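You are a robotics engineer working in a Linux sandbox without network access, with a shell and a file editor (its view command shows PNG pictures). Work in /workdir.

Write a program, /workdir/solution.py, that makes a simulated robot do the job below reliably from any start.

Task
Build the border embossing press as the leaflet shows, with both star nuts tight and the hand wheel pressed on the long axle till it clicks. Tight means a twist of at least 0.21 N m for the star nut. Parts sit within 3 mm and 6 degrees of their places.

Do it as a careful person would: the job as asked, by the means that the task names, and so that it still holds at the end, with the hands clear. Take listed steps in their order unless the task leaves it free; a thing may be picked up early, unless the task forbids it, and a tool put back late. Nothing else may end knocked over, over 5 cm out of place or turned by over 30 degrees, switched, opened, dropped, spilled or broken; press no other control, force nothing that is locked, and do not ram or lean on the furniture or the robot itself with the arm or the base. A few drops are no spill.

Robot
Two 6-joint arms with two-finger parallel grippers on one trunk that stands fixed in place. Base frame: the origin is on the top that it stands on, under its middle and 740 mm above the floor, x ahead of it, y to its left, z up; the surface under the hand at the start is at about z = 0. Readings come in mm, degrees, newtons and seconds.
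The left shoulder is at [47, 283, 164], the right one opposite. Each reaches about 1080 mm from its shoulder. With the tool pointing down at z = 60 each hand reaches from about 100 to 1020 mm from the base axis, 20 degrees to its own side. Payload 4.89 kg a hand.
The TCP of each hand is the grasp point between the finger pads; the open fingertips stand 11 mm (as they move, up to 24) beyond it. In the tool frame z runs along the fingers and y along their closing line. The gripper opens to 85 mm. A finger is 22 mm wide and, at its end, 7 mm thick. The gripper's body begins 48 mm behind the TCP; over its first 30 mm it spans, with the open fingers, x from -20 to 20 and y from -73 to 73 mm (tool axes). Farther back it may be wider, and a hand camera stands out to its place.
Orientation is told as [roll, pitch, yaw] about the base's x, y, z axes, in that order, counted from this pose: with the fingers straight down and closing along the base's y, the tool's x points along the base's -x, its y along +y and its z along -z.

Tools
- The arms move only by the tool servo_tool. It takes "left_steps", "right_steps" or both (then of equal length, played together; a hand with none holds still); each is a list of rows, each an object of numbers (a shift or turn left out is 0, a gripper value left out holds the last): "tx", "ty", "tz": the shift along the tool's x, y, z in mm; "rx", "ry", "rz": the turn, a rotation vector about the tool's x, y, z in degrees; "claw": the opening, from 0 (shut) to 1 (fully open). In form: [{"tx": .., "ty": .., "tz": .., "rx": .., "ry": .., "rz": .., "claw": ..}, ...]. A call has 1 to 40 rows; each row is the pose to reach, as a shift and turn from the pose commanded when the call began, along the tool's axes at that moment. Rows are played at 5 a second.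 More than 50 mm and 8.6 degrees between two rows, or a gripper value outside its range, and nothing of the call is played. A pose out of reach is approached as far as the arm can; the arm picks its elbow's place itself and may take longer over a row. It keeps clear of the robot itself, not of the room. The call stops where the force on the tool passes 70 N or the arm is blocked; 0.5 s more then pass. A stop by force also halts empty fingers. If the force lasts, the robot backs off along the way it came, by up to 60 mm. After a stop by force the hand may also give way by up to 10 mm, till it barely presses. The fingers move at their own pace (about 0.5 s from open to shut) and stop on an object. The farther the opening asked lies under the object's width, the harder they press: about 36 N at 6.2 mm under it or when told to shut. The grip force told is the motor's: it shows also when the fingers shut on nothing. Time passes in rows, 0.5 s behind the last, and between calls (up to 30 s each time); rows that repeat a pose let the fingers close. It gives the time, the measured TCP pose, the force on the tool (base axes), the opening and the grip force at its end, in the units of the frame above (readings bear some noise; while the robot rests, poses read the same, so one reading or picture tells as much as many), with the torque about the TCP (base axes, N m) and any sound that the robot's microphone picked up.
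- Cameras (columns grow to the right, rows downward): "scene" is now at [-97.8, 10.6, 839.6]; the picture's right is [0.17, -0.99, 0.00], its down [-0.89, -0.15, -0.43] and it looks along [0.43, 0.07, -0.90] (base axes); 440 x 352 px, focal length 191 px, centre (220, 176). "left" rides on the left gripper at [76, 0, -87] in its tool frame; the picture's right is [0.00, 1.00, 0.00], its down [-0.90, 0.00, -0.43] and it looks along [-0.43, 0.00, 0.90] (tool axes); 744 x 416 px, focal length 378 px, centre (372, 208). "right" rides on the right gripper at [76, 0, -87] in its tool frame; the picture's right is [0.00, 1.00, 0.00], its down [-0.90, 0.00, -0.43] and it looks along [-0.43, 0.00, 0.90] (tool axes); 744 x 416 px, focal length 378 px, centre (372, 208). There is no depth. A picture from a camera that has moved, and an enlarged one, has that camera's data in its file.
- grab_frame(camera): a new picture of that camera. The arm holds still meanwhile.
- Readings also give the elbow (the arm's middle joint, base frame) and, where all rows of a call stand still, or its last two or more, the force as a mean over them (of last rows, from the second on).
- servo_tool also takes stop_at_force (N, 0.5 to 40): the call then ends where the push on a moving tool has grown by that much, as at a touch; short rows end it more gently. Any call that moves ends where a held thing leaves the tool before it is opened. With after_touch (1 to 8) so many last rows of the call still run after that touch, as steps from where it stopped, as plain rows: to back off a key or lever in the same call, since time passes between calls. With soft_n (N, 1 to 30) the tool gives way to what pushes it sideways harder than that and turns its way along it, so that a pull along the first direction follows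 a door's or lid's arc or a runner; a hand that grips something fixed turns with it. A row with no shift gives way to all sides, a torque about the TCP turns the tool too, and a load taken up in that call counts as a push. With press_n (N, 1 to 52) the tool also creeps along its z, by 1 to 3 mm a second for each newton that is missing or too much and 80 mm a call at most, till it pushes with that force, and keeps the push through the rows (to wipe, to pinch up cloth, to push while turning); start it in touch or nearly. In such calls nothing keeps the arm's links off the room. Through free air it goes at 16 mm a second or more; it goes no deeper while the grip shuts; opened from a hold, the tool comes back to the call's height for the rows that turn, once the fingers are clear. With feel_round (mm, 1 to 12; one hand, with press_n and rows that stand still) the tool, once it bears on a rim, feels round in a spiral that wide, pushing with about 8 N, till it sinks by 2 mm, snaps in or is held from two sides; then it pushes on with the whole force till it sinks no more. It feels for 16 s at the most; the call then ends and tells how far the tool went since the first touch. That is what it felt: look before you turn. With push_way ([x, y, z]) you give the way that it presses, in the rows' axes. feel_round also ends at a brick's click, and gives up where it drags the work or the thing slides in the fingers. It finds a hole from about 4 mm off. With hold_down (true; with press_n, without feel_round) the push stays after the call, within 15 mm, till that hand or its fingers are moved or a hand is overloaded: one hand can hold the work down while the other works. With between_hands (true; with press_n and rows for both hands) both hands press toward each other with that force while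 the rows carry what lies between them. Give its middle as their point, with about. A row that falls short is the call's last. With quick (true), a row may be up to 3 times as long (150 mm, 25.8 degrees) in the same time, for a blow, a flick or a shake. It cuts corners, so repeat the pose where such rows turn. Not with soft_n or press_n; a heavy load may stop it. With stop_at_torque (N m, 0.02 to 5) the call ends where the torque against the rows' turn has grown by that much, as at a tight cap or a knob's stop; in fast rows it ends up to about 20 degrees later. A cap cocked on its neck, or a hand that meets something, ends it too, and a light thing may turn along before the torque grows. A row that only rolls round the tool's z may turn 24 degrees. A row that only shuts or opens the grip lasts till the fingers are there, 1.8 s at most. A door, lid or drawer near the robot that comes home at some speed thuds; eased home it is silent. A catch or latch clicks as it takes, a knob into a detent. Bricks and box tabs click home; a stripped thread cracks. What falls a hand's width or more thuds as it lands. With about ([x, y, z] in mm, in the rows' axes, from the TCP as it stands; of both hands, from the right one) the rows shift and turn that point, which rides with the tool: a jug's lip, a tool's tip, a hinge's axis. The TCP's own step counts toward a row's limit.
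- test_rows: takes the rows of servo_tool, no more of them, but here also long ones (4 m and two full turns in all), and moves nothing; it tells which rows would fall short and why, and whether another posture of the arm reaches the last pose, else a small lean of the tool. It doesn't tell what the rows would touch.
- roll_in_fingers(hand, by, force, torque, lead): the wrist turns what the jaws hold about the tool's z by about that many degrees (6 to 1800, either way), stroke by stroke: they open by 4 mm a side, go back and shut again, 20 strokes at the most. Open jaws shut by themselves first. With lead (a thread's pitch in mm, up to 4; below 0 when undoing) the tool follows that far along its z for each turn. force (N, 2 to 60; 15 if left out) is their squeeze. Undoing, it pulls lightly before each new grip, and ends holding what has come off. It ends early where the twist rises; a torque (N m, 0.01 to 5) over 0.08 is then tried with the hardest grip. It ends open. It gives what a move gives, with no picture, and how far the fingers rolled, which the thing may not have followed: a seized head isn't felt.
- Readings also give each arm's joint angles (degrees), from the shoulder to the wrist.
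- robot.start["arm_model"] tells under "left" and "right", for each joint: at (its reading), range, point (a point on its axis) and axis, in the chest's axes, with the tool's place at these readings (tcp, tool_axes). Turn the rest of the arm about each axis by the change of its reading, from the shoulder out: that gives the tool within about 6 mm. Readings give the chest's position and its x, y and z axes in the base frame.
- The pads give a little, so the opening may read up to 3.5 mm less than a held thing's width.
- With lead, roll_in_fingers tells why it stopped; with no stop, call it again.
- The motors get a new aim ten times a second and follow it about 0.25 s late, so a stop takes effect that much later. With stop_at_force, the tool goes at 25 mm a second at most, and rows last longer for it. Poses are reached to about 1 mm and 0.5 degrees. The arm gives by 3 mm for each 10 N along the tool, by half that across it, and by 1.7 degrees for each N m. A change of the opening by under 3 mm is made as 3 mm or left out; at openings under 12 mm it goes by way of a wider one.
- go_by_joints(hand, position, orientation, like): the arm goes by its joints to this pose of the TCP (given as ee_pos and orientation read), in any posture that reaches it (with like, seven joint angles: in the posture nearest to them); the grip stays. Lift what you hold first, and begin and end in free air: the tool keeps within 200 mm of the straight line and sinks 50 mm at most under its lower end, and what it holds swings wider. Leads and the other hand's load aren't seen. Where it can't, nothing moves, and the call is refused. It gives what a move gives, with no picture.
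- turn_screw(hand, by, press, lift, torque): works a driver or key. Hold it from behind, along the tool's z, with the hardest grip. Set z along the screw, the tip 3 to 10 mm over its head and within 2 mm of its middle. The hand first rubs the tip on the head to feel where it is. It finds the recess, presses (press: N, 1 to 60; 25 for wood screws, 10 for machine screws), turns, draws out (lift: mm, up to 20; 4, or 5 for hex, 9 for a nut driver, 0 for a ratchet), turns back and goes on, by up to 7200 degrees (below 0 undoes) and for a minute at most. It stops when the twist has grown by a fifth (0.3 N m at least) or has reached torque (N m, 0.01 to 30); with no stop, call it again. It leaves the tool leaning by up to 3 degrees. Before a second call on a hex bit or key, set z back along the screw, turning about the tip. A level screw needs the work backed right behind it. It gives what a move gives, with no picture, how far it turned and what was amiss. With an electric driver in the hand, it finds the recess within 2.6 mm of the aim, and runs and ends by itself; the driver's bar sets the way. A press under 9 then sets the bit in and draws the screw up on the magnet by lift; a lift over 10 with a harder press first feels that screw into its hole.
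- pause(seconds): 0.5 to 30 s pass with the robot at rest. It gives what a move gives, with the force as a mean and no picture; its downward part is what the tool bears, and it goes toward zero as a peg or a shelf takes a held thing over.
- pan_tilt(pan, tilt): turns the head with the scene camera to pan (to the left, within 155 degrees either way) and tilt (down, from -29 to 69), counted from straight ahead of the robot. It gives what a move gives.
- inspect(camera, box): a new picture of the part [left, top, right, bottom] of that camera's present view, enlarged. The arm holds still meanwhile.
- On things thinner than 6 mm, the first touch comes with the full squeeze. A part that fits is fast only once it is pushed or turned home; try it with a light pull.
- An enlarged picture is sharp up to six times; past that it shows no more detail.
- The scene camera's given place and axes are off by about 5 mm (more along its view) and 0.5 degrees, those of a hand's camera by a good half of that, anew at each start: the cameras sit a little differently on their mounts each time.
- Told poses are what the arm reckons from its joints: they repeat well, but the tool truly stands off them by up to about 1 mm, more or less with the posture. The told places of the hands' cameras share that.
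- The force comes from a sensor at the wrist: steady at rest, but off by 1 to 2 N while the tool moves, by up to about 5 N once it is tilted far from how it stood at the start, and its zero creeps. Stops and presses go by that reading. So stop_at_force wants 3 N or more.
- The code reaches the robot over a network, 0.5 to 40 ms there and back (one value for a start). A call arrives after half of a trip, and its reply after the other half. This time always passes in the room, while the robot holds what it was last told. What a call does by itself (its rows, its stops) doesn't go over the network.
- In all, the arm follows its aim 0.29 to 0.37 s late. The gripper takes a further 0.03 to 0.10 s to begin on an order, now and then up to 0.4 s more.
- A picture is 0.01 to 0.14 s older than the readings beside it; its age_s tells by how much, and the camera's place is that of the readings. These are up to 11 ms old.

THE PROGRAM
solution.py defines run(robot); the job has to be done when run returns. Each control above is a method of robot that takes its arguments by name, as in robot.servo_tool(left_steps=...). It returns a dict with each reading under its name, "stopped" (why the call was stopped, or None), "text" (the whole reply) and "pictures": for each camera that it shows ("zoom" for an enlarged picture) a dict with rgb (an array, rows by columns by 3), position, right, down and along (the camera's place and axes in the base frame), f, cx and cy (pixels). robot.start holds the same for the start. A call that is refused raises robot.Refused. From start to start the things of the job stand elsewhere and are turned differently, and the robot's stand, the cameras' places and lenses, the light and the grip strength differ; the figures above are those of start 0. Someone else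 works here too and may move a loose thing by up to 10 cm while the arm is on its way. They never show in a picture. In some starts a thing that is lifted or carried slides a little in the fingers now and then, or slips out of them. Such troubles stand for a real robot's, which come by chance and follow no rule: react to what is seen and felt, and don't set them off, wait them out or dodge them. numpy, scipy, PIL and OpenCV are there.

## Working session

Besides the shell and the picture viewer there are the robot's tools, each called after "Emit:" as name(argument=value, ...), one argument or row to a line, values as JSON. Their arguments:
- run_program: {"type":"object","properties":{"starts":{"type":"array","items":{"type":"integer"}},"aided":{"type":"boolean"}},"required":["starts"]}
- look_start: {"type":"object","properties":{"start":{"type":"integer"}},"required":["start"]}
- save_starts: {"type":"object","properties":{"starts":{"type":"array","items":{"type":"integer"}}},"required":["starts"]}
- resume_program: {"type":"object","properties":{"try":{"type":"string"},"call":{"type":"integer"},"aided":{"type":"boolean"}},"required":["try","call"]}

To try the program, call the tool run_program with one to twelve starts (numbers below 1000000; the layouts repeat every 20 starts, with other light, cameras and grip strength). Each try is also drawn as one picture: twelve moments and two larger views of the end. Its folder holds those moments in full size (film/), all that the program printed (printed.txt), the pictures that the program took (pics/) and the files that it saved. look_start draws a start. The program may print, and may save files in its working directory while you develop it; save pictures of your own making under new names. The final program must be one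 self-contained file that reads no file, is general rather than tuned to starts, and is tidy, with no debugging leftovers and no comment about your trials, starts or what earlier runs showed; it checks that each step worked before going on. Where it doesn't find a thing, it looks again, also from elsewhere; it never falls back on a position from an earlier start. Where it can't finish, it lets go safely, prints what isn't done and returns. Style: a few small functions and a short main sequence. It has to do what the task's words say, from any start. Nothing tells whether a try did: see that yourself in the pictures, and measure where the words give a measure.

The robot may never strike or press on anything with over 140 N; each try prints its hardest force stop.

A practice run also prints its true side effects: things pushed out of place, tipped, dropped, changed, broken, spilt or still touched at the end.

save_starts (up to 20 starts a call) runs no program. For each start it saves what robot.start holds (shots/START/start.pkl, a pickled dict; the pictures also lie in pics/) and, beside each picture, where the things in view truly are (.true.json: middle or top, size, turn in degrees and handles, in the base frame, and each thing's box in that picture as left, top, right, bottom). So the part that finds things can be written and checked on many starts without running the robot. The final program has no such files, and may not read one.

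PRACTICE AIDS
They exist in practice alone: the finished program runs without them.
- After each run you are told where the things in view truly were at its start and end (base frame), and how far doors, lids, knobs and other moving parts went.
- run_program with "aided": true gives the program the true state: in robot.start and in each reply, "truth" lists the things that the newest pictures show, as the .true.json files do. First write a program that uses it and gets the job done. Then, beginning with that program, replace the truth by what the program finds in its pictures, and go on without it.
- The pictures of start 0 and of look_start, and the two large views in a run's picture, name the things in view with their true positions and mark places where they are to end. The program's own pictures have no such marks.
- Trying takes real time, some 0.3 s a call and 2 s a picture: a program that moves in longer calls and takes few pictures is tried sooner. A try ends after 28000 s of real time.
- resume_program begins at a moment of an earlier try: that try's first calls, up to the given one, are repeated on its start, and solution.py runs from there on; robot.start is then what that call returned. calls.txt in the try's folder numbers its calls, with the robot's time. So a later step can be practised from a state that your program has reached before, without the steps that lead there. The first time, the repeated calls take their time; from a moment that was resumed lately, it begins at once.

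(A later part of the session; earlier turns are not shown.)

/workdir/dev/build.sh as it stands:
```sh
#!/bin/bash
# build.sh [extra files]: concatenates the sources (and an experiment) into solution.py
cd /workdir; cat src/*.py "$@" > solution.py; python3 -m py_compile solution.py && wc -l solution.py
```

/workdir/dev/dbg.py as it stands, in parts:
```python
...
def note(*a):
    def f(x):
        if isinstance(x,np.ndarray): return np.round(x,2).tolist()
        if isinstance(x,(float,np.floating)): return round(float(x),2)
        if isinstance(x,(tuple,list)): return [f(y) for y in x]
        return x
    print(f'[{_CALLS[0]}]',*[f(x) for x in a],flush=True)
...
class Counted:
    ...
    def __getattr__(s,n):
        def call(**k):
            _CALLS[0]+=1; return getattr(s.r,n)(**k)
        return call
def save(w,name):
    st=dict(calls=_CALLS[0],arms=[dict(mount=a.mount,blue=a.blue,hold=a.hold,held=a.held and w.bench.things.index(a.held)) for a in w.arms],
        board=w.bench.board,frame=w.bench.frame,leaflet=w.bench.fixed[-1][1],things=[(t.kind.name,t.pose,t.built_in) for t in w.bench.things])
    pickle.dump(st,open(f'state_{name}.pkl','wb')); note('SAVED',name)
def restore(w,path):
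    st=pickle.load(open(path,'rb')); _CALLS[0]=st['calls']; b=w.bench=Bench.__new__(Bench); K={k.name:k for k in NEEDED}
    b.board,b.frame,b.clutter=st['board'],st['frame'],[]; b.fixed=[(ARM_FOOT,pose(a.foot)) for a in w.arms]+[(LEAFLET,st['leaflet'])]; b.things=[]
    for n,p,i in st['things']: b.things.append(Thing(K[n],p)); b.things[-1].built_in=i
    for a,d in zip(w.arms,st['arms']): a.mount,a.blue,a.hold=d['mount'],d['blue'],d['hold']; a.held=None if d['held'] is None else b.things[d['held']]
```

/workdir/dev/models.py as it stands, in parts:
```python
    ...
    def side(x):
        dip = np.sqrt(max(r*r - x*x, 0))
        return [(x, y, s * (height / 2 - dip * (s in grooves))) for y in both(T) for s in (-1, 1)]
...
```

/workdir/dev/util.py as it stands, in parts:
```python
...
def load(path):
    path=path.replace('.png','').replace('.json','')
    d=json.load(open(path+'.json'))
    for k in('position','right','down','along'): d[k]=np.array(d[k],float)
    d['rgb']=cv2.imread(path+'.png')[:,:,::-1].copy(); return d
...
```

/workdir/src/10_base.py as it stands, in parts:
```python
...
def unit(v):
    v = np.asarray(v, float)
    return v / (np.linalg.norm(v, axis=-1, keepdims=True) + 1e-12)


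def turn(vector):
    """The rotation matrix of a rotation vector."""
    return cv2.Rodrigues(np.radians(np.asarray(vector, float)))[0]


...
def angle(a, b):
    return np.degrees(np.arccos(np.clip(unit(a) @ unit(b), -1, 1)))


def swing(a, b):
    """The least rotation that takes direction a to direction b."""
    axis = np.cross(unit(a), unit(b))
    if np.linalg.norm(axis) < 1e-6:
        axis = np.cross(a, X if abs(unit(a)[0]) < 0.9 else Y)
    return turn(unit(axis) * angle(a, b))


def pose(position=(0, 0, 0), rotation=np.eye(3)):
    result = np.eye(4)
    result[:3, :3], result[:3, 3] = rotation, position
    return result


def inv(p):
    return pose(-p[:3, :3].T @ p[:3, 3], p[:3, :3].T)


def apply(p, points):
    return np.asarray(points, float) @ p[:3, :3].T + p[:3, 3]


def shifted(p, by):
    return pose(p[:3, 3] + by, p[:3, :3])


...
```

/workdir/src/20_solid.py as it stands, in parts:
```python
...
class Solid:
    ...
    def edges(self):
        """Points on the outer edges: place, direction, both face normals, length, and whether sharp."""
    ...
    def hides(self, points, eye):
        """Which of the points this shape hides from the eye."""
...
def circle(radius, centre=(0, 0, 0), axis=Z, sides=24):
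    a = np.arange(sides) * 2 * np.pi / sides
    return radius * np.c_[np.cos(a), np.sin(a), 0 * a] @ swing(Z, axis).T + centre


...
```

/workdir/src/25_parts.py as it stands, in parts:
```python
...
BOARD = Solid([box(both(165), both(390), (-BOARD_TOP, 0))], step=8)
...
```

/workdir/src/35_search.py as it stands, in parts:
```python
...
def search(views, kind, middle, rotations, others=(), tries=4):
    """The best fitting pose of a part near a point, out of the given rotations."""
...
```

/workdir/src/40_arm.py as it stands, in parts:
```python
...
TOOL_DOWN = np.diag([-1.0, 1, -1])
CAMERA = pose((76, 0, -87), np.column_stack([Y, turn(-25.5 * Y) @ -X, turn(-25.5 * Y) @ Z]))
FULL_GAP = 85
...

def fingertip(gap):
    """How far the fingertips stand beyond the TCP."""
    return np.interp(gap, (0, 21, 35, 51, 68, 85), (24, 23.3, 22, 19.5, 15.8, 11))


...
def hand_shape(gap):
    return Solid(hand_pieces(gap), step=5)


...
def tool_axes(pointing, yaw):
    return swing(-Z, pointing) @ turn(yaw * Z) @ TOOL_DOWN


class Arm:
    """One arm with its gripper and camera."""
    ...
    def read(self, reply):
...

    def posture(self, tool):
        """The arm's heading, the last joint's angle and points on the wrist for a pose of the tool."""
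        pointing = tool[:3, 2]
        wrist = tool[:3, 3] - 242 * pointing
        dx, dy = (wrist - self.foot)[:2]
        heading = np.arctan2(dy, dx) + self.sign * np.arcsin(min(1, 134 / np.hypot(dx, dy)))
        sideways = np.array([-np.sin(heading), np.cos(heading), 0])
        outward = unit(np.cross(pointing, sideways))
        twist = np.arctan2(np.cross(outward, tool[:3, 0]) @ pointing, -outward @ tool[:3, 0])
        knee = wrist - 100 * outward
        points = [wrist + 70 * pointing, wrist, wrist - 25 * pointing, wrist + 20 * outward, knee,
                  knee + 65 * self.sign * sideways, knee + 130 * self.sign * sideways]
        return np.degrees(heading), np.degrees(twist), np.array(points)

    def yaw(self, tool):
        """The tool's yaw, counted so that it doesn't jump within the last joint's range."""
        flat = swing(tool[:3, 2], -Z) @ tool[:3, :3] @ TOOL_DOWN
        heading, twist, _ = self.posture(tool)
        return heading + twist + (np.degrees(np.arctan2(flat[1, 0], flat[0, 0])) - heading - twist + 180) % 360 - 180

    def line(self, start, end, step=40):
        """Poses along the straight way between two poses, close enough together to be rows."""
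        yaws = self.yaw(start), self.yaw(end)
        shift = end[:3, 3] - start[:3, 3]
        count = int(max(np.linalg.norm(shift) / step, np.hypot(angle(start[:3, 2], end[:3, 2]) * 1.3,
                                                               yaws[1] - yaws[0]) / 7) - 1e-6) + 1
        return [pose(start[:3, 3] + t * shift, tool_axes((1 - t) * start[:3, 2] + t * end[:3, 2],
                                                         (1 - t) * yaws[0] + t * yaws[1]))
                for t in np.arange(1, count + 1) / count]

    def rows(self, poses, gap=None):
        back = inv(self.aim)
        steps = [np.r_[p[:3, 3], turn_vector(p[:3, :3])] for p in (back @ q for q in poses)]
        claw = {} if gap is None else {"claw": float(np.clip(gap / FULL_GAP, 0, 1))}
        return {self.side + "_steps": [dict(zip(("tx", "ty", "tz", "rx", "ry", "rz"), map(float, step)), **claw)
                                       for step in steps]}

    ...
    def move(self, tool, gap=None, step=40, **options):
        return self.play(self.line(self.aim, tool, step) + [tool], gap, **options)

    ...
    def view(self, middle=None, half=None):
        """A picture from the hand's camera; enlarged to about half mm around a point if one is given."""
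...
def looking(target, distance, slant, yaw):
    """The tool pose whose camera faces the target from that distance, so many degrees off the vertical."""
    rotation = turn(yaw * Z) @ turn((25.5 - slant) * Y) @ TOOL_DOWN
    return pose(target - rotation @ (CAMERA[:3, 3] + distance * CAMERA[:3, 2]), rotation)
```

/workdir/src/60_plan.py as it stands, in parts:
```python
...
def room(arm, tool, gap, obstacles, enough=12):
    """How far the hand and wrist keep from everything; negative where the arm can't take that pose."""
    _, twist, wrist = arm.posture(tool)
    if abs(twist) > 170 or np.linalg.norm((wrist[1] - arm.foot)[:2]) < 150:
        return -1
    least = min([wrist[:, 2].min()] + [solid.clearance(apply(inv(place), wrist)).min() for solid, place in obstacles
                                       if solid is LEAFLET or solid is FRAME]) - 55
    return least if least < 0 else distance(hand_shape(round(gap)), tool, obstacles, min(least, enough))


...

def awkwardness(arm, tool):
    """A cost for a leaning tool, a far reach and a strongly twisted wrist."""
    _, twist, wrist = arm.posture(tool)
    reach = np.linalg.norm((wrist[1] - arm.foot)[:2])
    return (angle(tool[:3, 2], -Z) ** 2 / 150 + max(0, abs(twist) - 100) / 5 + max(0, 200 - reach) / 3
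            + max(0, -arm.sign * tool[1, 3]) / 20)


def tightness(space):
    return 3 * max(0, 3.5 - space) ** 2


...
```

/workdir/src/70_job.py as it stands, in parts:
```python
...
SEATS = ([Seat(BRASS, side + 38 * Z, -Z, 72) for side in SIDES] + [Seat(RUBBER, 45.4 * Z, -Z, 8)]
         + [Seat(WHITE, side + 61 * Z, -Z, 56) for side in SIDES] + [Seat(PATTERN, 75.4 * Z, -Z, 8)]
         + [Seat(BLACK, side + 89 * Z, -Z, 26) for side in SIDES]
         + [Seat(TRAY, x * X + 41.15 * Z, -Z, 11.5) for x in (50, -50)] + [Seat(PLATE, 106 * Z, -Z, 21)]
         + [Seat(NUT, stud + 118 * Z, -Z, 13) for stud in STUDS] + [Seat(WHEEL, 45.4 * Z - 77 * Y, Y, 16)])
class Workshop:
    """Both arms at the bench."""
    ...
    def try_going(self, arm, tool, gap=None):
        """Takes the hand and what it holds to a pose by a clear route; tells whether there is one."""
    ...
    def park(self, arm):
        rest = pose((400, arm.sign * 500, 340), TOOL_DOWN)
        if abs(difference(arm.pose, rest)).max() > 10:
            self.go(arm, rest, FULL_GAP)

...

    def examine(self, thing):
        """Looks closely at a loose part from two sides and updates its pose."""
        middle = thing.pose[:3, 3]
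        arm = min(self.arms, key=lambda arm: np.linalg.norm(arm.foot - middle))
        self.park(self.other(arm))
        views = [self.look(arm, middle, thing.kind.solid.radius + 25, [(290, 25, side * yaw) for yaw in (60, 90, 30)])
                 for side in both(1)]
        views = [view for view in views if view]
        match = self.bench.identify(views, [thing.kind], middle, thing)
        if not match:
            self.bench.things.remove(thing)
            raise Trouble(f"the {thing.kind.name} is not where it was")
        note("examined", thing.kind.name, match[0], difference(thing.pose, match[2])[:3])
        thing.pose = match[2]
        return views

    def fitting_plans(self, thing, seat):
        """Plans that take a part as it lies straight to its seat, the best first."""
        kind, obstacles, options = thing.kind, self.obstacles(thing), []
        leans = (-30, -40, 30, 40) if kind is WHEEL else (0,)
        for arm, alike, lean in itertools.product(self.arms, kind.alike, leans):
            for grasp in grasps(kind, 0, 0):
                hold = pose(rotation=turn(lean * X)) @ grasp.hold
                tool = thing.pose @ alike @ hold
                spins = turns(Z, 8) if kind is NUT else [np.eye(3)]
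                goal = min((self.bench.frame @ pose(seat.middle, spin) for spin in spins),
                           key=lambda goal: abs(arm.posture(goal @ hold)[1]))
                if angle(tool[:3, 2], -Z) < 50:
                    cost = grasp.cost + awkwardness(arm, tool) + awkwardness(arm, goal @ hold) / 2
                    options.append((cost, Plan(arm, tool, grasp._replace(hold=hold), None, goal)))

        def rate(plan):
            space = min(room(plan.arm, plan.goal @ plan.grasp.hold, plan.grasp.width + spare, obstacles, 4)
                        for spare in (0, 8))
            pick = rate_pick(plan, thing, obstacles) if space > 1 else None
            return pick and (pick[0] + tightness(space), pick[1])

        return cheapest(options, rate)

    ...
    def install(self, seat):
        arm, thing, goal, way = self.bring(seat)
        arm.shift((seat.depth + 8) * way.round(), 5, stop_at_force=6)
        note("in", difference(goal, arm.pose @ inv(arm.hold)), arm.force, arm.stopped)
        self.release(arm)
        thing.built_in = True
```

```bash
cd /workdir && grep '^\[' runs/011_start0/printed.txt | grep -v frame| cut -c1-170 | head -24; tail -8 runs/011_start0/calls.txt
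```

```text
[167] examined white block 0.96 [0.22, 0.4, 1.06]
[171] hover right [0.0, 0.0, 19.3] [-0.18, -0.08, 25.77] 37 [0.05, -0.05, 0.05, 0.23, 0.04, 0.07] [0.92, 228.11]
[173] down [-0.0, 0.31, -0.48, -0.17, -0.19, -0.14] [0.1, 0.6, 1.0] None
[174] shut 20.9 [0.0, 0.2, 1.0]
[181]   part [-0.08, 0.29, -0.7, 0.09, -0.09, -0.29] [[0.9, 174.96], [0.86, 145.81]]
[184]   part [0.05, 0.1, 0.16, -0.06, -0.07, -0.03] [[0.83, 177.92], [0.9, 142.86]]
[184]   error [0.07, -0.28, 0.02, 0.08, 0.06, -0.06] [0.07, -0.28, 0.02, 0.08, 0.06, -0.06]
[185] in [0.32, 0.03, -0.02, -0.08, -0.06, 0.06] [-0.4, -0.1, 1.7] stopped in row 14 (right hand): the force on the tool changed by as much as was asked; the commanded po
[187] SAVED 3
[195] examined white block 0.89 [0.19, 1.12, -0.45]
[199] hover right [0.0, 0.0, 19.3] [-0.2, -0.06, 71.34] 37 [0.09, -0.0, 0.03, 0.16, 0.21, 0.03] [0.97, 227.8]
[201] down [0.26, 0.05, 0.46, -0.08, -0.16, 0.13] [-0.4, 0.4, 0.6] None
[202] shut 20.9 [-0.5, 0.4, 0.1]
[209]   part [-0.8, -0.2, 0.24, -0.21, 0.15, 0.1] [[0.85, 172.51], [0.88, 144.2]]
[212]   part [-0.15, 0.1, 0.16, 0.07, 0.31, 0.02] [[0.83, 169.01], [0.86, 145.24]]
[212]   error [-0.05, 0.07, -0.55, 0.01, -0.14, 0.07] [-0.05, 0.07, -0.55, 0.01, -0.14, 0.07]
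[213] in [0.24, 0.08, 0.05, -0.01, 0.14, -0.07] [-0.3, 0.2, 1.2] stopped in row 14 (right hand): the force on the tool changed by as much as was asked; the commanded pose
[215] SAVED 4
[223] examined pattern roller 0.67 [0.56, 0.32, -1.02]
[227] hover left [0.0, 0.0, 16.56] [3.97, -3.66, -89.92] 45 [0.06, -0.01, -0.06, -0.14, 0.0, -0.06] [0.73, 330.41]
[229] down [-0.86, 0.64, -0.49, 0.45, 0.26, 0.03] [-0.5, 0.0, -0.8] None
[230] shut 28.9 [1.5, 0.1, 1.9]
[237]   part [-0.19, -0.13, 0.39, 0.01, 0.0, -0.03] [[0.65, 251.03], [0.74, 283.66]]
[240]   part [-0.13, 0.26, 0.03, 0.11, 0.0, -0.1] [[0.66, 243.93], [0.65, 208.78]]
256 329.1 s test_rows
257 329.2 s test_rows
258 329.2 s test_rows
259 329.2 s test_rows
260 329.3 s test_rows
261 329.3 s test_rows
262 329.4 s test_rows
263 331.5 s servo_tool
```

View /workdir/runs/011_start0/film.png

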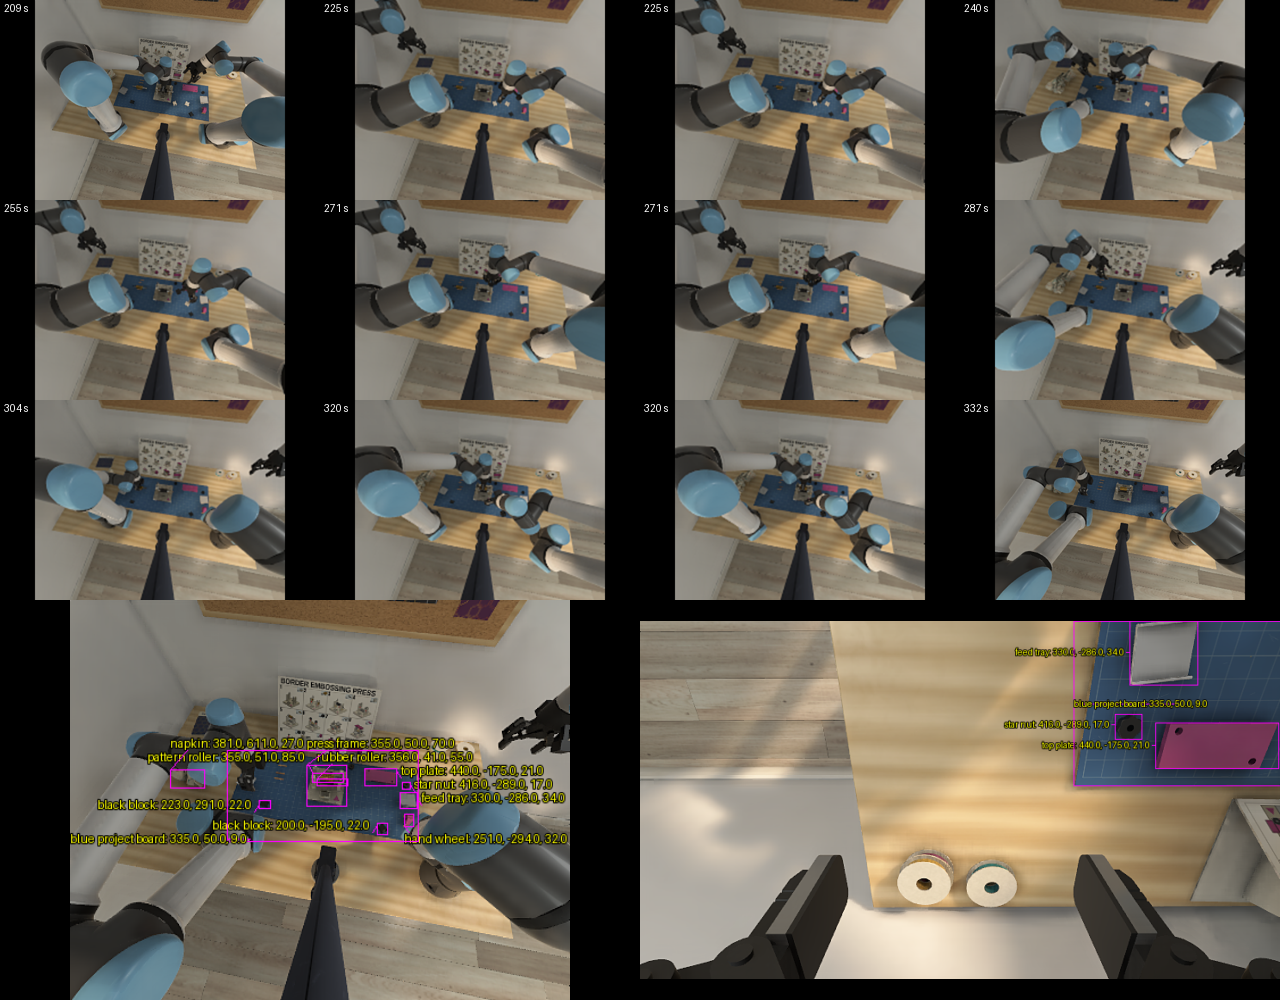

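```bash
cd /workdir && python3 - <<'E'
p='dev/dbg.py'; s=open(p).read()
s=s.replace("_CALLS[0]+=1; return getattr(s.r,n)(**k)","""_CALLS[0]+=1; r=getattr(s.r,n)(**k)
            extra=[l for l in r['text'].split('\\n') if not l.startswith(('clock','left_','right_','chest','head ','left joints','right joints')) and 'changed by as much' not in l and 'every row is in' not in l]
            if extra and n not in ('inspect','grab_frame'): note('  #',n,' / '.join(extra)[:330])
            return r""")
open(p,'w').write(s)
E
cat > dev/x2.py <<'E'
def run(robot):
    w=Workshop(Counted(robot)); restore(w,'/workdir/runs/011_start0/state_5.pkl')
    a=w.arms[0]
    try: w.install(SEATS[6])
    except Trouble as t: note(t,a.pose[:3,3],a.aim[:3,3],a.text)
    w.park(a)
    for z in (30,120,250):
      for pointing in (-Z,turn(25*Y)@-Z,turn(-25*Y)@-Z):
        line=''
        for r in range(130,260,15):
            wrist=a.foot*[1,1,0]+r*unit([1,-.6,0]); t=pose(wrist+242*pointing*[1,1,0]+z*Z,tool_axes(pointing,-30))
            line+=f" {r}{'+' if 'fall short' not in robot.test_rows(**a.rows(a.line(a.pose,t)))['text'] else '-'}"
        print(z,pointing.round(1),line)
E
dev/build.sh dev/dbg.py dev/x2.py
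```

```text
1248 solution.py
```

Emit:
resume_program(
  try="011_start0",
  call=246,
)

```text
start 0: the program ran to its end; ended at 335 s after 99 calls; force stops 0; side effects: none; picture: runs/012_start0/film.png
truly, at the start (base frame, mm): brass block middle [290.0, 185.0, 17.0], turned -93.0 degrees; brass block middle [310.0, -106.0, 17.0], turned 79.0 degrees; white block middle [269.0, -58.0, 24.0], turned -64.0 degrees; white block middle [283.0, -160.0, 24.0], turned 161.0 degrees; black block middle [223.0, 291.0, 22.0], turned 176.0 degrees; black block middle [200.0, -195.0, 22.0], turned 129.0 degrees; rubber roller middle [440.0, 256.0, 24.0], turned 180.0 degrees; pattern roller middle [370.0, 265.0, 24.0], turned -180.0 degrees; top plate middle [440.0, -175.0, 21.0], turned -90.0 degrees; feed tray middle [330.0, -286.0, 34.0], turned 6.0 degrees; feed tray middle [300.0, 384.0, 34.0], turned -19.0 degrees; hand wheel middle [251.0, -294.0, 32.0], turned -141.0 degrees; star nut middle [469.0, -44.0, 17.0], turned -40.0 degrees; star nut middle [416.0, -289.0, 17.0], turned 39.0 degrees; press leaflet middle [624.0, 102.0, 133.0], turned -91.0 degrees; teal ribbon reel middle [670.0, -450.0, 10.0], turned 90.0 degrees
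truly, at the end (base frame, mm): brass block middle [355.0, 103.0, 47.0], turned -90.0 degrees; brass block middle [355.0, -3.0, 47.0], turned 90.0 degrees; black block middle [200.0, -195.0, 22.0], turned 130.0 degrees; rubber roller middle [356.0, 41.0, 55.0], turned -180.0 degrees; pattern roller middle [355.0, 51.0, 85.0], turned -180.0 degrees; top plate middle [440.0, -175.0, 21.0], turned -90.0 degrees; feed tray middle [330.0, -286.0, 34.0], turned 6.0 degrees; feed tray middle [300.0, 384.0, 34.0], turned -19.0 degrees; hand wheel middle [251.0, -294.0, 32.0], turned -142.0 degrees; star nut middle [416.0, -289.0, 17.0], turned 39.0 degrees; napkin middle [381.0, 611.0, 27.0], its own corners [[279.0, 717.0, 45.0], [317.0, 580.0, 0.0], [472.0, 515.0, 8.0], [531.0, 596.0, 15.0]], 23% lying open; gold ribbon reel middle [646.0, -554.0, 30.0], turned 90.0 degrees; pink ribbon reel middle [650.0, -550.0, 10.0], turned 90.0 degrees; teal ribbon reel middle [670.0, -450.0, 10.0], turned 90.0 degrees; patterned paper pad middle [615.0, 690.0, 5.0], turned -83.0 degrees
e robot's body; short by 9.0 mm and 1.0 degrees; no clear posture reaches the last pose from here; it does with the tool turned by [4.0, 14.0, 0.0] degrees about the base axes)
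[259]   # test_rows left hand would fall short: row 16, 17 (row 16: the arm would meet the robot's body; short by 9.0 mm and 0.0 degrees; no clear posture reaches the last pose from here; it does with the tool turned by [4.0, 14.0, 0.0] degrees about the base axes)
[260]   # test_rows left hand would fall short: row 20, 21 (row 20: the arm would meet the robot's body; short by 7.0 mm and 0.0 degrees; no clear posture reaches the last pose from here; it does with the tool turned by [4.0, 14.0, 0.0] degrees about the base axes)
[262]   # servo_tool stops so far: 1 / stopped in row 9 (left hand): the arm was blocked (arm near the robot's body); the commanded pose is now the measured one
[262] the left hand was stopped on its way [242.0, 295.7, 194.3] [242.0, 295.7, 194.3] clock: 330.6
left_ee_pos: [242.0, 295.7, 194.3]
left_orientation: [0.1, -0.1, -90.1]
left_force: [0.1, 0.4, -0.8]
left_ft_torque: [-0.09, 0.01, 0.01]
left_finger_gap: 85.1
left_grasp_force: 0.1
left_joint angles: [-3.3, -48.3, 0.0, 139.8, 91.6, 89.9, -93.4]
left_elbow: [-257.0, 395.2, 447.2]
right_ee_pos: [399.4, -500.2, 339.7]
right_orientation: [0.0, 0.0, 0.0]
right_force: [-0.7, 0.7, 1.0]
right_ft_torque: [-0.11, -0.09, 0.0]
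right_finger_gap: 85.1
right_grasp_force: 0.3
right_joint angles: [-35.9, -23.5, 0.0, 109.4, 85.9, 90.0, -35.9]
right_elbow: [-73.0, -314.8, 553.9]
left joints allow a turn about the tool's z of: [80.0, -260.0]
chest position: [-0.0, 0.0, 164.0]
chest axes: [[1.0, 0.0002, 0.0], [-0.0002, 1.0, 0.0], [0.0, 0.0, 1.0]]
head pan, tilt: [9.6, 64.3]
stops so far: 1
stopped in row 9 (left hand): the arm was blocked (arm near the robot's body); the commanded pose is now the measured one
[264]   # servo_tool stops so far: 1
30 [-0. -0. -1.]  130- 145- 160- 175- 190- 205- 220- 235- 250+
30 [-0.4  0.  -0.9]  130- 145- 160- 175- 190- 205- 220- 235- 250-
30 [ 0.4  0.  -0.9]  130- 145- 160- 175- 190- 205- 220- 235- 250-
120 [-0. -0. -1.]  130- 145- 160- 175- 190- 205+ 220+ 235+ 250+
120 [-0.4  0.  -0.9]  130- 145- 160- 175- 190- 205- 220- 235- 250-
120 [ 0.4  0.  -0.9]  130- 145- 160- 175- 190- 205- 220+ 235+ 250+
250 [-0. -0. -1.]  130- 145- 160+ 175+ 190+ 205+ 220+ 235+ 250+
250 [-0.4  0.  -0.9]  130- 145- 160- 175- 190- 205- 220+ 235+ 250+
250 [ 0.4  0.  -0.9]  130- 145+ 160+ 175+ 190+ 205+ 220+ 235+ 250+
```

```bash
cd /workdir && cat runs/012_start0/printed.txt | cut -c1-420 | head -24
```

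```text
[249]   # test_rows left hand would fall short: row 9 (row 9: the arm would meet the robot's body; short by 17.0 mm and 2.0 degrees; no clear posture reaches the last pose from here; it does with the tool turned by [4.0, 14.0, 0.0] degrees about the base axes)
[250]   # test_rows left hand would fall short: row 9 (row 9: the arm would meet the robot's body; short by 17.0 mm and 2.0 degrees; no clear posture reaches the last pose from here; it does with the tool turned by [4.0, 14.0, 0.0] degrees about the base axes)
[251]   # test_rows left hand would fall short: row 9 (row 9: the arm would meet the robot's body; short by 17.0 mm and 2.0 degrees; no clear posture reaches the last pose from here; it does with the tool turned by [4.0, 14.0, 0.0] degrees about the base axes)
[252]   # test_rows left hand would fall short: row 9 (row 9: the arm would meet the robot's body; short by 17.0 mm and 2.0 degrees; no clear posture reaches the last pose from here; it does with the tool turned by [4.0, 14.0, 0.0] degrees about the base axes)
[253]   # test_rows left hand would fall short: row 10, 11 (row 10: the arm would meet the robot's body; short by 10.0 mm and 1.0 degrees; no clear posture reaches the last pose from here; it does with the tool turned by [4.0, 14.0, 0.0] degrees about the base axes)
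[254]   # test_rows left hand would fall short: row 14, 15 (row 14: the arm would meet the robot's body; short by 9.0 mm and 0.0 degrees; no clear posture reaches the last pose from here; it does with the tool turned by [4.0, 14.0, 0.0] degrees about the base axes)
[255]   # test_rows left hand would fall short: row 18, 19 (row 18: the arm would meet the robot's body; short by 7.0 mm and 0.0 degrees; no clear posture reaches the last pose from here; it does with the tool turned by [4.0, 14.0, 0.0] degrees about the base axes)
[256]   # test_rows left hand would fall short: row 11 (row 11: the arm would meet the robot's body; short by 17.0 mm and 1.0 degrees; no clear posture reaches the last pose from here; it does with the tool turned by [4.0, 14.0, 0.0] degrees about the base axes)
[257]   # test_rows left hand would fall short: row 11 (row 11: the arm would meet the robot's body; short by 16.0 mm and 1.0 degrees; no clear posture reaches the last pose from here; it does with the tool turned by [4.0, 14.0, 0.0] degrees about the base axes)
[258]   # test_rows left hand would fall short: row 12, 13 (row 12: the arm would meet the robot's body; short by 9.0 mm and 1.0 degrees; no clear posture reaches the last pose from here; it does with the tool turned by [4.0, 14.0, 0.0] degrees about the base axes)
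[259]   # test_rows left hand would fall short: row 16, 17 (row 16: the arm would meet the robot's body; short by 9.0 mm and 0.0 degrees; no clear posture reaches the last pose from here; it does with the tool turned by [4.0, 14.0, 0.0] degrees about the base axes)
[260]   # test_rows left hand would fall short: row 20, 21 (row 20: the arm would meet the robot's body; short by 7.0 mm and 0.0 degrees; no clear posture reaches the last pose from here; it does with the tool turned by [4.0, 14.0, 0.0] degrees about the base axes)
[262]   # servo_tool stops so far: 1 / stopped in row 9 (left hand): the arm was blocked (arm near the robot's body); the commanded pose is now the measured one
[262] the left hand was stopped on its way [242.0, 295.7, 194.3] [242.0, 295.7, 194.3] clock: 330.6
left_ee_pos: [242.0, 295.7, 194.3]
left_orientation: [0.1, -0.1, -90.1]
left_force: [0.1, 0.4, -0.8]
left_ft_torque: [-0.09, 0.01, 0.01]
left_finger_gap: 85.1
left_grasp_force: 0.1
left_joint angles: [-3.3, -48.3, 0.0, 139.8, 91.6, 89.9, -93.4]
left_elbow: [-257.0, 395.2, 447.2]
right_ee_pos: [399.4, -500.2, 339.7]
right_orientation: [0.0, 0.0, 0.0]
```

```bash
cd /workdir && cat > dev/x2.py <<'E'
def run(robot):
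    w=Workshop(robot); a=w.arms[1]; rng=np.random.default_rng(1); out=[]
    p=pose((450,-400,200),TOOL_DOWN); a.move(p); t0=time.time()
    print(robot.start['arm_model']['right'])
    while len(out)<1500 and time.time()-t0<420:
        xy=a.foot[:2]+rng.uniform(100,330)*turn(rng.uniform(-20,80)*Z)[:2,0]
        pointing=turn(turn(rng.uniform(0,360)*Z)@X*(0 if rng.random()<.3 else rng.uniform(0,55)))@-Z
        t=pose((*xy,rng.choice([30,30,rng.uniform(20,300)])),tool_axes(pointing,rng.uniform(-180,180)))
        h,tw,pts=a.posture(t); r=np.linalg.norm((pts[1]-a.foot)[:2])
        if abs(tw)>170 or r<145 or r>360: continue
        far=shifted(t,turn(h*Z)@X*200+60*Z)
        path=a.line(a.pose,far); path=path[::-1][::2][::-1]+a.line(far,t,30)
        if len(path)>40: continue
        out.append((t,len(path),robot.test_rows(**a.rows(path))['text']))
    pickle.dump(out,open('reach.pkl','wb')); print(len(out),time.time()-t0)
E
dev/build.sh dev/dbg.py dev/x2.py
```

```text
1250 solution.py
```

Emit:
run_program(
  starts=[0],
  aided=true,
)

```text
start 0: the program ran to its end; ended at 35 s after 1501 calls; force stops 0; side effects: none; picture: runs/013_start0/film.png
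truly, at the start (base frame, mm): brass block middle [290.0, 185.0, 17.0], turned -93.0 degrees; brass block middle [310.0, -106.0, 17.0], turned 79.0 degrees; white block middle [269.0, -58.0, 24.0], turned -64.0 degrees; white block middle [283.0, -160.0, 24.0], turned 161.0 degrees; black block middle [223.0, 291.0, 22.0], turned 176.0 degrees; black block middle [200.0, -195.0, 22.0], turned 129.0 degrees; rubber roller middle [440.0, 256.0, 24.0], turned 180.0 degrees; pattern roller middle [370.0, 265.0, 24.0], turned -180.0 degrees; top plate middle [440.0, -175.0, 21.0], turned -90.0 degrees; feed tray middle [330.0, -286.0, 34.0], turned 6.0 degrees; feed tray middle [300.0, 384.0, 34.0], turned -19.0 degrees; hand wheel middle [251.0, -294.0, 32.0], turned -141.0 degrees; star nut middle [469.0, -44.0, 17.0], turned -40.0 degrees; star nut middle [416.0, -289.0, 17.0], turned 39.0 degrees; press leaflet middle [624.0, 102.0, 133.0], turned -91.0 degrees; teal ribbon reel middle [670.0, -450.0, 10.0], turned 90.0 degrees
truly, at the end (base frame, mm): brass block middle [290.0, 185.0, 17.0], turned -93.0 degrees; brass block middle [310.0, -106.0, 17.0], turned 79.0 degrees; white block middle [269.0, -58.0, 24.0], turned -64.0 degrees; white block middle [283.0, -160.0, 24.0], turned 161.0 degrees; black block middle [223.0, 291.0, 22.0], turned 176.0 degrees; black block middle [200.0, -195.0, 22.0], turned 129.0 degrees; rubber roller middle [440.0, 256.0, 24.0], turned 180.0 degrees; pattern roller middle [370.0, 265.0, 24.0], turned -180.0 degrees; top plate middle [440.0, -175.0, 21.0], turned -90.0 degrees; feed tray middle [330.0, -286.0, 34.0], turned 6.0 degrees; feed tray middle [300.0, 384.0, 34.0], turned -19.0 degrees; hand wheel middle [251.0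, -294.0, 32.0], turned -141.0 degrees; star nut middle [469.0, -44.0, 17.0], turned -40.0 degrees; star nut middle [416.0, -289.0, 17.0], turned 39.0 degrees; teal ribbon reel middle [670.0, -450.0, 10.0], turned 90.0 degrees; gold ribbon reel middle [646.0, -554.0, 30.0], turned 90.0 degrees
{'at': [7.03, 7.66, 0.0, 87.71, 95.47, 90.0, 7.04], 'range': [[-170.0, 170.0], [-95.0, 112.0], [0.0, 0.0], [2.0, 164.0], [-66.0, 273.0], [-170.0, 170.0], [-175.0, 175.0]], 'point': [[60.0, -420.0, 0.0], [43.1, -283.0, 0.0], [43.1, -283.0, 0.0], [115.4, -406.1, 421.2], [502.7, -358.3, 384.5], [487.2, -232.3, 384.5], [586.6, -220.0, 284.7]], 'axis': [[0.0, 0.0, 1.0], [-0.1224, 0.9925, 0.0], [0.0, 0.0, 0.0], [-0.1224, 0.9925, 0.0], [0.1224, -0.9925, 0.0], [-0.9925, -0.1224, -0.0017], [0.0016, 0.0003, -1.0]], 'slides': [False, False, False, False, False, False, False], 'tcp': [586.8, -220.0, 142.6], 'tool_axes': [[-1.0, 0.0001, -0.0016], [0.0001, 1.0, 0.0003], [0.0016, 0.0003, -1.0]]}
1500 134.366845369339
```

```bash
cd /workdir && cat > /tmp/t.py <<'E'
exec(open('/workdir/dev/ds.py').read())
import re,collections
D=pickle.load(open('runs/013_start0/reach.pkl','rb'))
a=Arm.__new__(Arm); a.foot=np.array([60,-420,164.]); a.sign=-1
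rows=[];why=collections.Counter()
def seg(p,q,P):
    t=np.clip((P-p)@(q-p)/((q-p)@(q-p)),0,1); return np.linalg.norm(P-p-t[:,None]*(q-p),axis=1)
H=hand_shape(85).edges()[0]
for t,n,txt in D:
    ok='fall short' not in txt
    m=re.search(r'row (\d+): ([^;]*);',txt); w=m.group(2) if m else 'ok'; first=int(m.group(1)) if m else 99
    why[w]+=1
    h,tw,pts=a.posture(t); f=turn(h*Z)@X; side=turn(h*Z)@Y
    sh=a.foot+137*side; knee=pts[4]; rho,dz=(knee-sh)@f,knee[2]-sh[2]; d=np.hypot(rho,dz)
    lean=np.degrees(np.arctan2(rho,dz)-np.arccos(np.clip((425**2+d*d-392**2)/(2*425*d),-1,1)))
    el=180-np.degrees(np.arccos((425**2+392**2-d*d)/(2*425*392)))
    up=sh+425*(np.sin(np.radians(lean))*f+np.cos(np.radians(lean))*Z)
    P=apply(t,H); col=np.array([pts[1]+k*t[:3,2] for k in range(0,140,10)])
    rows.append((ok,w,first,n,h,lean,el,d,seg(sh,up,P).min(),seg(sh,up,col).min(),seg(a.foot,sh,P).min(),seg(a.foot,sh,col).min(),seg(a.foot,a.foot*[1,1,0],P).min(),seg(a.foot,a.foot*[1,1,0],col).min(),seg(up-130*side,knee-126*side,P).min(),t[2,3],tw,up[0],up[1]))
print(why)
names='h lean el d hand-upper col-upper hand-sh col-sh hand-base col-base hand-fore z tw upx upy'.split()
F=np.array([r[4:] for r in rows]); ok=np.array([r[0] for r in rows]); W=np.array([r[1] for r in rows])
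for i,n in enumerate(names): print(n,'ok:',np.percentile(F[ok,i],[0,1,50,99,100]).round(),' bad:',np.percentile(F[~ok,i],[0,1,50,99,100]).round())
rest=~ok
for _ in range(5):
    best=max([((rest&(s*F[:,i]<np.percentile(s*F[ok,i],0.2))).sum(),names[i],s,s*np.percentile(s*F[ok,i],.2),i) for i in range(len(names)) for s in (1,-1)])
    print(rest.sum(),best); rest&=~(best[2]*F[:,best[4]]<best[2]*best[3])
for r in [r for r,k in zip(rows,rest) if k][:14]: print(r[1][-20:],r[2:4],np.round(r[4:]).astype(int))
E
OMP_NUM_THREADS=1 python3 /tmp/t.py
```

```text
Counter({'ok': 730, "the arm would meet the robot's body": 675, 'joint 6 at its end (1 is at the shoulder)': 95})
h ok: [-95. -68.  -2.  65. 100.]  bad: [-135. -102.  -14.   82.   89.]
lean ok: [-69. -60. -15.   8.  35.]  bad: [-198.  -88.  -38.   60.  146.]
el ok: [113. 122. 149. 159. 160.]  bad: [nan nan nan nan nan]
d ok: [145. 153. 221. 399. 449.]  bad: [ 18.  34. 126. 350. 379.]
hand-upper ok: [ 71.  85. 172. 263. 284.]  bad: [  1.   6.  87. 241. 280.]
col-upper ok: [143. 163. 250. 344. 378.]  bad: [  4.  36. 148. 297. 342.]
hand-sh ok: [ 64.  82. 167. 252. 285.]  bad: [  0.   5.  81. 227. 281.]
col-sh ok: [149. 161. 249. 346. 393.]  bad: [ 30.  45. 149. 298. 343.]
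hand-base ok: [ 81.  94. 198. 276. 329.]  bad: [ 16.  45. 125. 253. 304.]
col-base ok: [172. 192. 279. 371. 416.]  bad: [ 93. 127. 196. 315. 368.]
hand-fore ok: [ 36.  72. 158. 199. 208.]  bad: [  1.  54. 158. 206. 215.]
z ok: [ 21.  30.  30. 294. 300.]  bad: [ 25.  30.  30. 261. 299.]
tw ok: [-169. -165.    1.  161.  170.]  bad: [-170. -167.    3.  168.  170.]
upx ok: [-325. -316.  -48.  183.  227.]  bad: [-377. -361. -103.  323.  504.]
upy ok: [-808. -567. -286.  -98.  -21.]  bad: [-698. -546. -252.   18.   26.]
770 (np.int64(553), 'd', 1, np.float64(147.69889868550177), 3)
217 (np.int64(92), 'hand-upper', 1, np.float64(80.03835503717599), 4)
125 (np.int64(12), 'hand-base', 1, np.float64(82.81269517895115), 8)
113 (np.int64(10), 'upy', -1, np.float64(-67.27112388750838), 14)
103 (np.int64(10), 'h', -1, np.float64(70.49041211176309), 0)
eet the robot's body (19, 19) [ -44  -40  159  153  104  171  104  171  161  217  158   58 -120  -41
 -134]
 is at the shoulder) (14, 23) [  47  -26  144  257  211  271  210  271  240  302  158  121  167 -166
 -460]
eet the robot's body (18, 18) [  -7  -25  160  148  142  198  142  198  175  242  162   30  159 -101
 -263]
eet the robot's body (18, 18) [   8   -8  156  175  153  205  113  190   94  193  107   30  116  -19
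 -293]
 is at the shoulder) (14, 25) [  58  -32  130  349  161  257  124  247  126  253  105  260  169 -176
 -538]
eet the robot's body (17, 17) [ -65   -2  150  214   81  170   81  170  128  220  172   30  -52  178
 -349]
 is at the shoulder) (13, 21) [  43  -24  152  204  183  240  183  240  206  275  158   71  152 -158
 -436]
 is at the shoulder) (14, 22) [ -51  -41  156  176  122  180  122  180  166  224  158   80 -154  -10
 -117]
 is at the shoulder) (14, 22) [ -47    4  143  264  144  217  144  217  154  248  160   30 -146  183
 -351]
 is at the shoulder) (15, 24) [  54    4  145  248  209  266  194  256  178  257  108   30  153  -34
 -317]
eet the robot's body (17, 17) [  14  -15  155  179  105  175  103  167   92  182  124   30 -142  -79
 -313]
 is at the shoulder) (14, 21) [  35  -16  155  179  181  233  181  233  207  277  170   30  146 -113
 -375]
 is at the shoulder) (14, 21) [  15  -26  128  360  280  342  281  343  293  368  158  224  170 -156
 -336]
 is at the shoulder) (14, 21) [  36  -25  145  250  168  230  161  227  163  247  136  106  151 -168
 -415]/tmp/t.py:16: RuntimeWarning: invalid value encountered in arccos
  el=180-np.degrees(np.arccos((425**2+392**2-d*d)/(2*425*392)))
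```

```bash
cd /workdir && cat >> /tmp/t.py <<'E'
print()
sel=np.array([('joint' not in w) for w in W])&(F[:,14]<-100)
for nm,i,other in (('d',3,(F[:,4]>125)&(F[:,8]>125)),('hand-upper',4,(F[:,3]>160)&(F[:,8]>125)),('hand-base',8,(F[:,3]>160)&(F[:,4]>115))):
    s=sel&other; print(nm,[(b,int(ok[s&(F[:,i]>=b)&(F[:,i]<b+5)].sum()),int((s&(F[:,i]>=b)&(F[:,i]<b+5)).sum())) for b in (range(135,175,5) if i==3 else range(70,135,5))])
s=sel&(F[:,3]>160)&(F[:,4]>115)&(F[:,8]>115)
print(s.sum(),ok[s].sum())
for r in [r for r,k in zip(rows,s&~ok) if k][:14]: print(r[1][-20:],r[2:4],np.round(r[4:]).astype(int).tolist())
E
OMP_NUM_THREADS=1 python3 /tmp/t.py 2>/dev/null| tail -19 | sed -n '/^d \[/,$p'
```

```text
d [(135, 0, 8), (140, 0, 17), (145, 3, 20), (150, 10, 14), (155, 22, 22), (160, 16, 17), (165, 20, 21), (170, 15, 16)]
hand-upper [(70, 0, 1), (75, 1, 6), (80, 3, 7), (85, 5, 5), (90, 6, 6), (95, 11, 11), (100, 10, 10), (105, 11, 11), (110, 15, 15), (115, 13, 13), (120, 19, 19), (125, 11, 11), (130, 15, 15)]
hand-base [(70, 0, 2), (75, 0, 1), (80, 1, 1), (85, 0, 1), (90, 1, 3), (95, 1, 5), (100, 1, 1), (105, 3, 4), (110, 4, 5), (115, 5, 5), (120, 6, 6), (125, 4, 4), (130, 10, 11)]
594 588
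eet the robot's body (14, 16) [74, 10, 150, 211, 248, 290, 221, 307, 220, 314, 63, 30, 31, -50, -308]
eet the robot's body (12, 21) [89, -10, 154, 190, 204, 264, 174, 249, 171, 252, 81, 96, 83, -78, -489]
eet the robot's body (8, 14) [84, -38, 131, 339, 213, 310, 204, 296, 211, 298, 81, 299, -28, -105, -664]
eet the robot's body (11, 19) [84, 2, 157, 164, 184, 239, 161, 227, 132, 223, 52, 30, 53, -75, -394]
eet the robot's body (13, 20) [80, 14, 157, 168, 232, 253, 197, 263, 183, 261, 80, 30, 82, -57, -294]
eet the robot's body (12, 21) [88, 17, 156, 171, 237, 255, 203, 268, 188, 266, 79, 30, 93, -72, -293]
```

```bash
cd /workdir && python3 - <<'E'
p='/workdir/src/40_arm.py'; s=open(p).read()
a=s.index("    def posture(self"); b=s.index("    def line(self")
s=s[:a]+'''    def posture(self, tool):
        """How the arm stands for a pose of the tool."""
        pointing = tool[:3, 2]
        wrist = tool[:3, 3] - 242 * pointing
        dx, dy = (wrist - self.foot)[:2]
        heading = np.arctan2(dy, dx) + self.sign * np.arcsin(min(1, 134 / np.hypot(dx, dy)))
        ahead, left = np.array([[np.cos(heading), np.sin(heading), 0], [-np.sin(heading), np.cos(heading), 0]])
        outward, aside = unit(np.cross(pointing, left)), self.sign * left
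        twist = np.degrees(np.arctan2(np.cross(outward, tool[:3, 0]) @ pointing, -outward @ tool[:3, 0]))
        knee, shoulder = wrist - 100 * outward, self.foot - 137 * aside
        span = np.linalg.norm(knee - shoulder)
        lean = (np.arctan2((knee - shoulder) @ ahead, (knee - shoulder)[2])
                - np.arccos(min(1, (425 ** 2 + span ** 2 - 392 ** 2) / (2 * 425 * span))))
        elbow = shoulder + 425 * (np.sin(lean) * ahead + np.cos(lean) * Z)
        hand = apply(tool, hand_shape(FULL_GAP).corners)
        slack = min(span - 158, 790 - span, 166 - abs(twist), np.linalg.norm(elbow[:2] - MAST) - 150,
                    from_line(hand, shoulder, elbow) - 95, from_line(hand, self.foot, self.foot * (1, 1, 0)) - 115,
                    from_line(hand, elbow + 130 * aside, knee + 126 * aside) - 88)
        points = [wrist + 70 * pointing, wrist, wrist - 25 * pointing, wrist + 20 * outward, knee,
                  knee + 65 * aside, knee + 130 * aside]
        return Posture(np.degrees(heading), twist, np.array(points), slack)

    def yaw(self, tool):
        """The tool's yaw, counted so that it doesn't jump within the last joint's range."""
        flat = swing(tool[:3, 2], -Z) @ tool[:3, :3] @ TOOL_DOWN
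        rough = sum(self.posture(tool)[:2])
        return rough + (np.degrees(np.arctan2(flat[1, 0], flat[0, 0])) - rough + 180) % 360 - 180

'''+s[b:]
s=s.replace('''

def fingertip(gap):''','''MAST = np.array([-100, 0])
# The arm's heading, its last joint's angle, points on its wrist, and how far it is from its limits.
Posture = collections.namedtuple("Posture", "heading twist wrist slack")


def fingertip(gap):''',1)
open(p,'w').write(s)

p='/workdir/src/10_base.py'; s=open(p).read()
s=s.replace('''def pose(position''','''def from_line(points, a, b):
    """The least distance of the points from the stretch between a and b."""
    along = np.clip((points - a) @ (b - a) / ((b - a) @ (b - a)), 0, 1)
    return np.linalg.norm(points - a - along[:, None] * (b - a), axis=1).min()


def pose(position''')
open(p,'w').write(s)

p='/workdir/src/60_plan.py'; s=open(p).read()
s=s.replace('''    _, twist, wrist = arm.posture(tool)
    if abs(twist) > 170 or np.linalg.norm((wrist[1] - arm.foot)[:2]) < 150:
        return -1
''','''    _, _, wrist, slack = arm.posture(tool)
    if slack < 0:
        return -1
''')
a=s.index("def awkwardness"); b=s.index("def tightness")
s=s[:a]+'''def awkwardness(arm, tool):
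    """A cost for a leaning tool, a cramped arm and a reach across to the other side."""
    posture = arm.posture(tool)
    return (angle(tool[:3, 2], -Z) ** 2 / 150 + abs(posture.twist) / 60 + max(0, 40 - posture.slack) / 4
            + max(0, -arm.sign * tool[1, 3]) / 20)


'''+s[b:]
open(p,'w').write(s)

p='/workdir/src/70_job.py'; s=open(p).read()
a=s.index("    def examine("); b=s.index("        match = self.bench.identify")
s=s[:a]+'''    def close_views(self, middle, half, but=None):
        """Two enlarged views of a point, from different sides."""
        arm = min(self.arms, key=lambda arm: np.linalg.norm(arm.foot - middle))
        self.park(self.other(arm))
        points, obstacles, options = middle + circle(half / 3, sides=6), self.obstacles(but), []
        for slant, yaw in itertools.product((25, 40, 10), range(-150, 181, 30)):
            tool = looking(middle, 290, slant, yaw)
            eye = (tool @ CAMERA)[:3, 3]
            hidden = np.any([solid.hides(apply(inv(place), points), apply(inv(place), eye))
                             for solid, place in obstacles if solid is not BOARD], axis=0)
            options.append((awkwardness(arm, tool) + abs(slant - 30) / 5 + 20 * hidden.mean(), tool, eye))
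        views = []
        for _, tool, eye in sorted(options, key=lambda option: option[0]):
            if (len(views) < 2 and all(angle(eye - middle, view.eye - middle) > 38 for view in views)
                    and room(arm, tool, FULL_GAP, obstacles, 25) >= 25 and self.try_going(arm, tool, FULL_GAP)):
                views.append(arm.view(middle, half))
        return views

    def examine(self, thing):
        """Looks closely at a loose part and updates its pose."""
        middle = thing.pose[:3, 3]
        views = self.close_views(middle, thing.kind.solid.radius + 25, thing)
'''+s[b:]
s=s.replace("abs(arm.posture(goal @ hold)[1])","abs(arm.posture(goal @ hold).twist)")
open(p,'w').write(s)
E
cat > dev/x1.py <<'E'
def run(robot):
    w=Workshop(Counted(robot)); restore(w,'/workdir/runs/011_start0/state_5.pkl')
    for i in range(6,11):
        w.install(SEATS[i]); save(w,i)
E
dev/build.sh dev/dbg.py dev/x1.py
```

```text
1269 solution.py
```

Emit:
resume_program(
  try="011_start0",
  call=246,
)

```text
start 0: the program crashed; ended at 341 s after 45 calls; force stops 0; side effects: none; picture: runs/014_start0/film.png
truly, at the start (base frame, mm): brass block middle [290.0, 185.0, 17.0], turned -93.0 degrees; brass block middle [310.0, -106.0, 17.0], turned 79.0 degrees; white block middle [269.0, -58.0, 24.0], turned -64.0 degrees; white block middle [283.0, -160.0, 24.0], turned 161.0 degrees; black block middle [223.0, 291.0, 22.0], turned 176.0 degrees; black block middle [200.0, -195.0, 22.0], turned 129.0 degrees; rubber roller middle [440.0, 256.0, 24.0], turned 180.0 degrees; pattern roller middle [370.0, 265.0, 24.0], turned -180.0 degrees; top plate middle [440.0, -175.0, 21.0], turned -90.0 degrees; feed tray middle [330.0, -286.0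, 34.0], turned 6.0 degrees; feed tray middle [300.0, 384.0, 34.0], turned -19.0 degrees; hand wheel middle [251.0, -294.0, 32.0], turned -141.0 degrees; star nut middle [469.0, -44.0, 17.0], turned -40.0 degrees; star nut middle [416.0, -289.0, 17.0], turned 39.0 degrees; press leaflet middle [624.0, 102.0, 133.0], turned -91.0 degrees; teal ribbon reel middle [670.0, -450.0, 10.0], turned 90.0 degrees
truly, at the end (base frame, mm): brass block middle [355.0, 103.0, 47.0], turned -90.0 degrees; white block middle [355.0, 103.0, 70.0], turned -90.0 degrees; white block middle [355.0, -3.0, 70.0], turned 90.0 degrees; black block middle [223.0, 291.0, 22.0], turned 176.0 degrees; black block middle [200.0, -195.0, 22.0], turned 130.0 degrees; rubber roller middle [356.0, 41.0, 55.0], turned -180.0 degrees; pattern roller middle [355.0, 51.0, 85.0], turned -180.0 degrees; top plate middle [440.0, -175.0, 21.0], turned -90.0 degrees; feed tray middle [330.0, -286.0, 34.0], turned 6.0 degrees; feed tray middle [300.0, 384.0, 34.0], turned -19.0 degrees; hand wheel middle [251.0, -294.0, 32.0], turned -142.0 degrees; star nut middle [469.0, -44.0, 17.0], turned -40.0 degrees; star nut middle [416.0, -289.0, 17.0], turned 39.0 degrees; napkin middle [381.0, 611.0, 27.0], its own corners [[279.0, 717.0, 45.0], [317.0, 580.0, 0.0], [472.0, 515.0, 8.0], [531.0, 596.0, 15.0]], 23% lying open; gold ribbon reel middle [646.0, -554.0, 30.0], turned 90.0 degrees; pink ribbon reel middle [650.0, -550.0, 10.0], turned 90.0 degrees
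s right hand would fall short: row 1, 2 (row 1: the arm would meet the other arm; short by 97.0 mm and 10.0 degrees; no clear posture reaches the last pose from here)
[283]   # test_rows right hand would fall short: row 1, 2 (row 1: the arm would meet the other arm; short by 97.0 mm and 10.0 degrees; no clear posture reaches the last pose from here)
[284]   # test_rows right hand would fall short: row 1, 2 (row 1: the arm would meet the other arm; short by 93.0 mm and 9.0 degrees; no clear posture reaches the last pose from here)
[285]   # test_rows right hand would fall short: row 1, 2 (row 1: the arm would meet the other arm; short by 101.0 mm and 11.0 degrees; no clear posture reaches the last pose from here)
[286]   # test_rows right hand would fall short: row 1, 2 (row 1: the arm would meet the other arm; short by 97.0 mm and 10.0 degrees; no clear posture reaches the last pose from here)
[287]   # test_rows right hand would fall short: row 1, 2 (row 1: the arm would meet the other arm; short by 97.0 mm and 10.0 degrees; no clear posture reaches the last pose from here)
[288]   # test_rows right hand would fall short: row 1, 2 (row 1: the arm would meet the other arm; short by 97.0 mm and 10.0 degrees; no clear posture reaches the last pose from here)
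[289]   # test_rows right hand would fall short: row 1, 2 (row 1: the arm would meet the other arm; short by 93.0 mm and 9.0 degrees; no clear posture reaches the last pose from here)
[290]   # test_rows right hand would fall short: row 1, 2 (row 1: the arm would meet the other arm; short by 90.0 mm and 9.0 degrees; no clear posture reaches the last pose from here)
[291]   # test_rows right hand would fall short: row 1, 2 (row 1: the arm would meet the other arm; short by 101.0 mm and 11.0 degrees; no clear posture reaches the last pose from here)
Traceback (most recent call last):
  File "solution.py", line 1269, in run
    w.install(SEATS[i]); save(w,i)
    ~~~~~~~~~^^^^^^^^^^
  File "solution.py", line 1224, in install
    arm, thing, goal, way = self.bring(seat)
                            ~~~~~~~~~~^^^^^^
  File "solution.py", line 1211, in bring
    arm, way = plan.arm, self.bench.frame[:3, :3] @ seat.way
               ^^^^^^^^
AttributeError: 'NoneType' object has no attribute 'arm'
```

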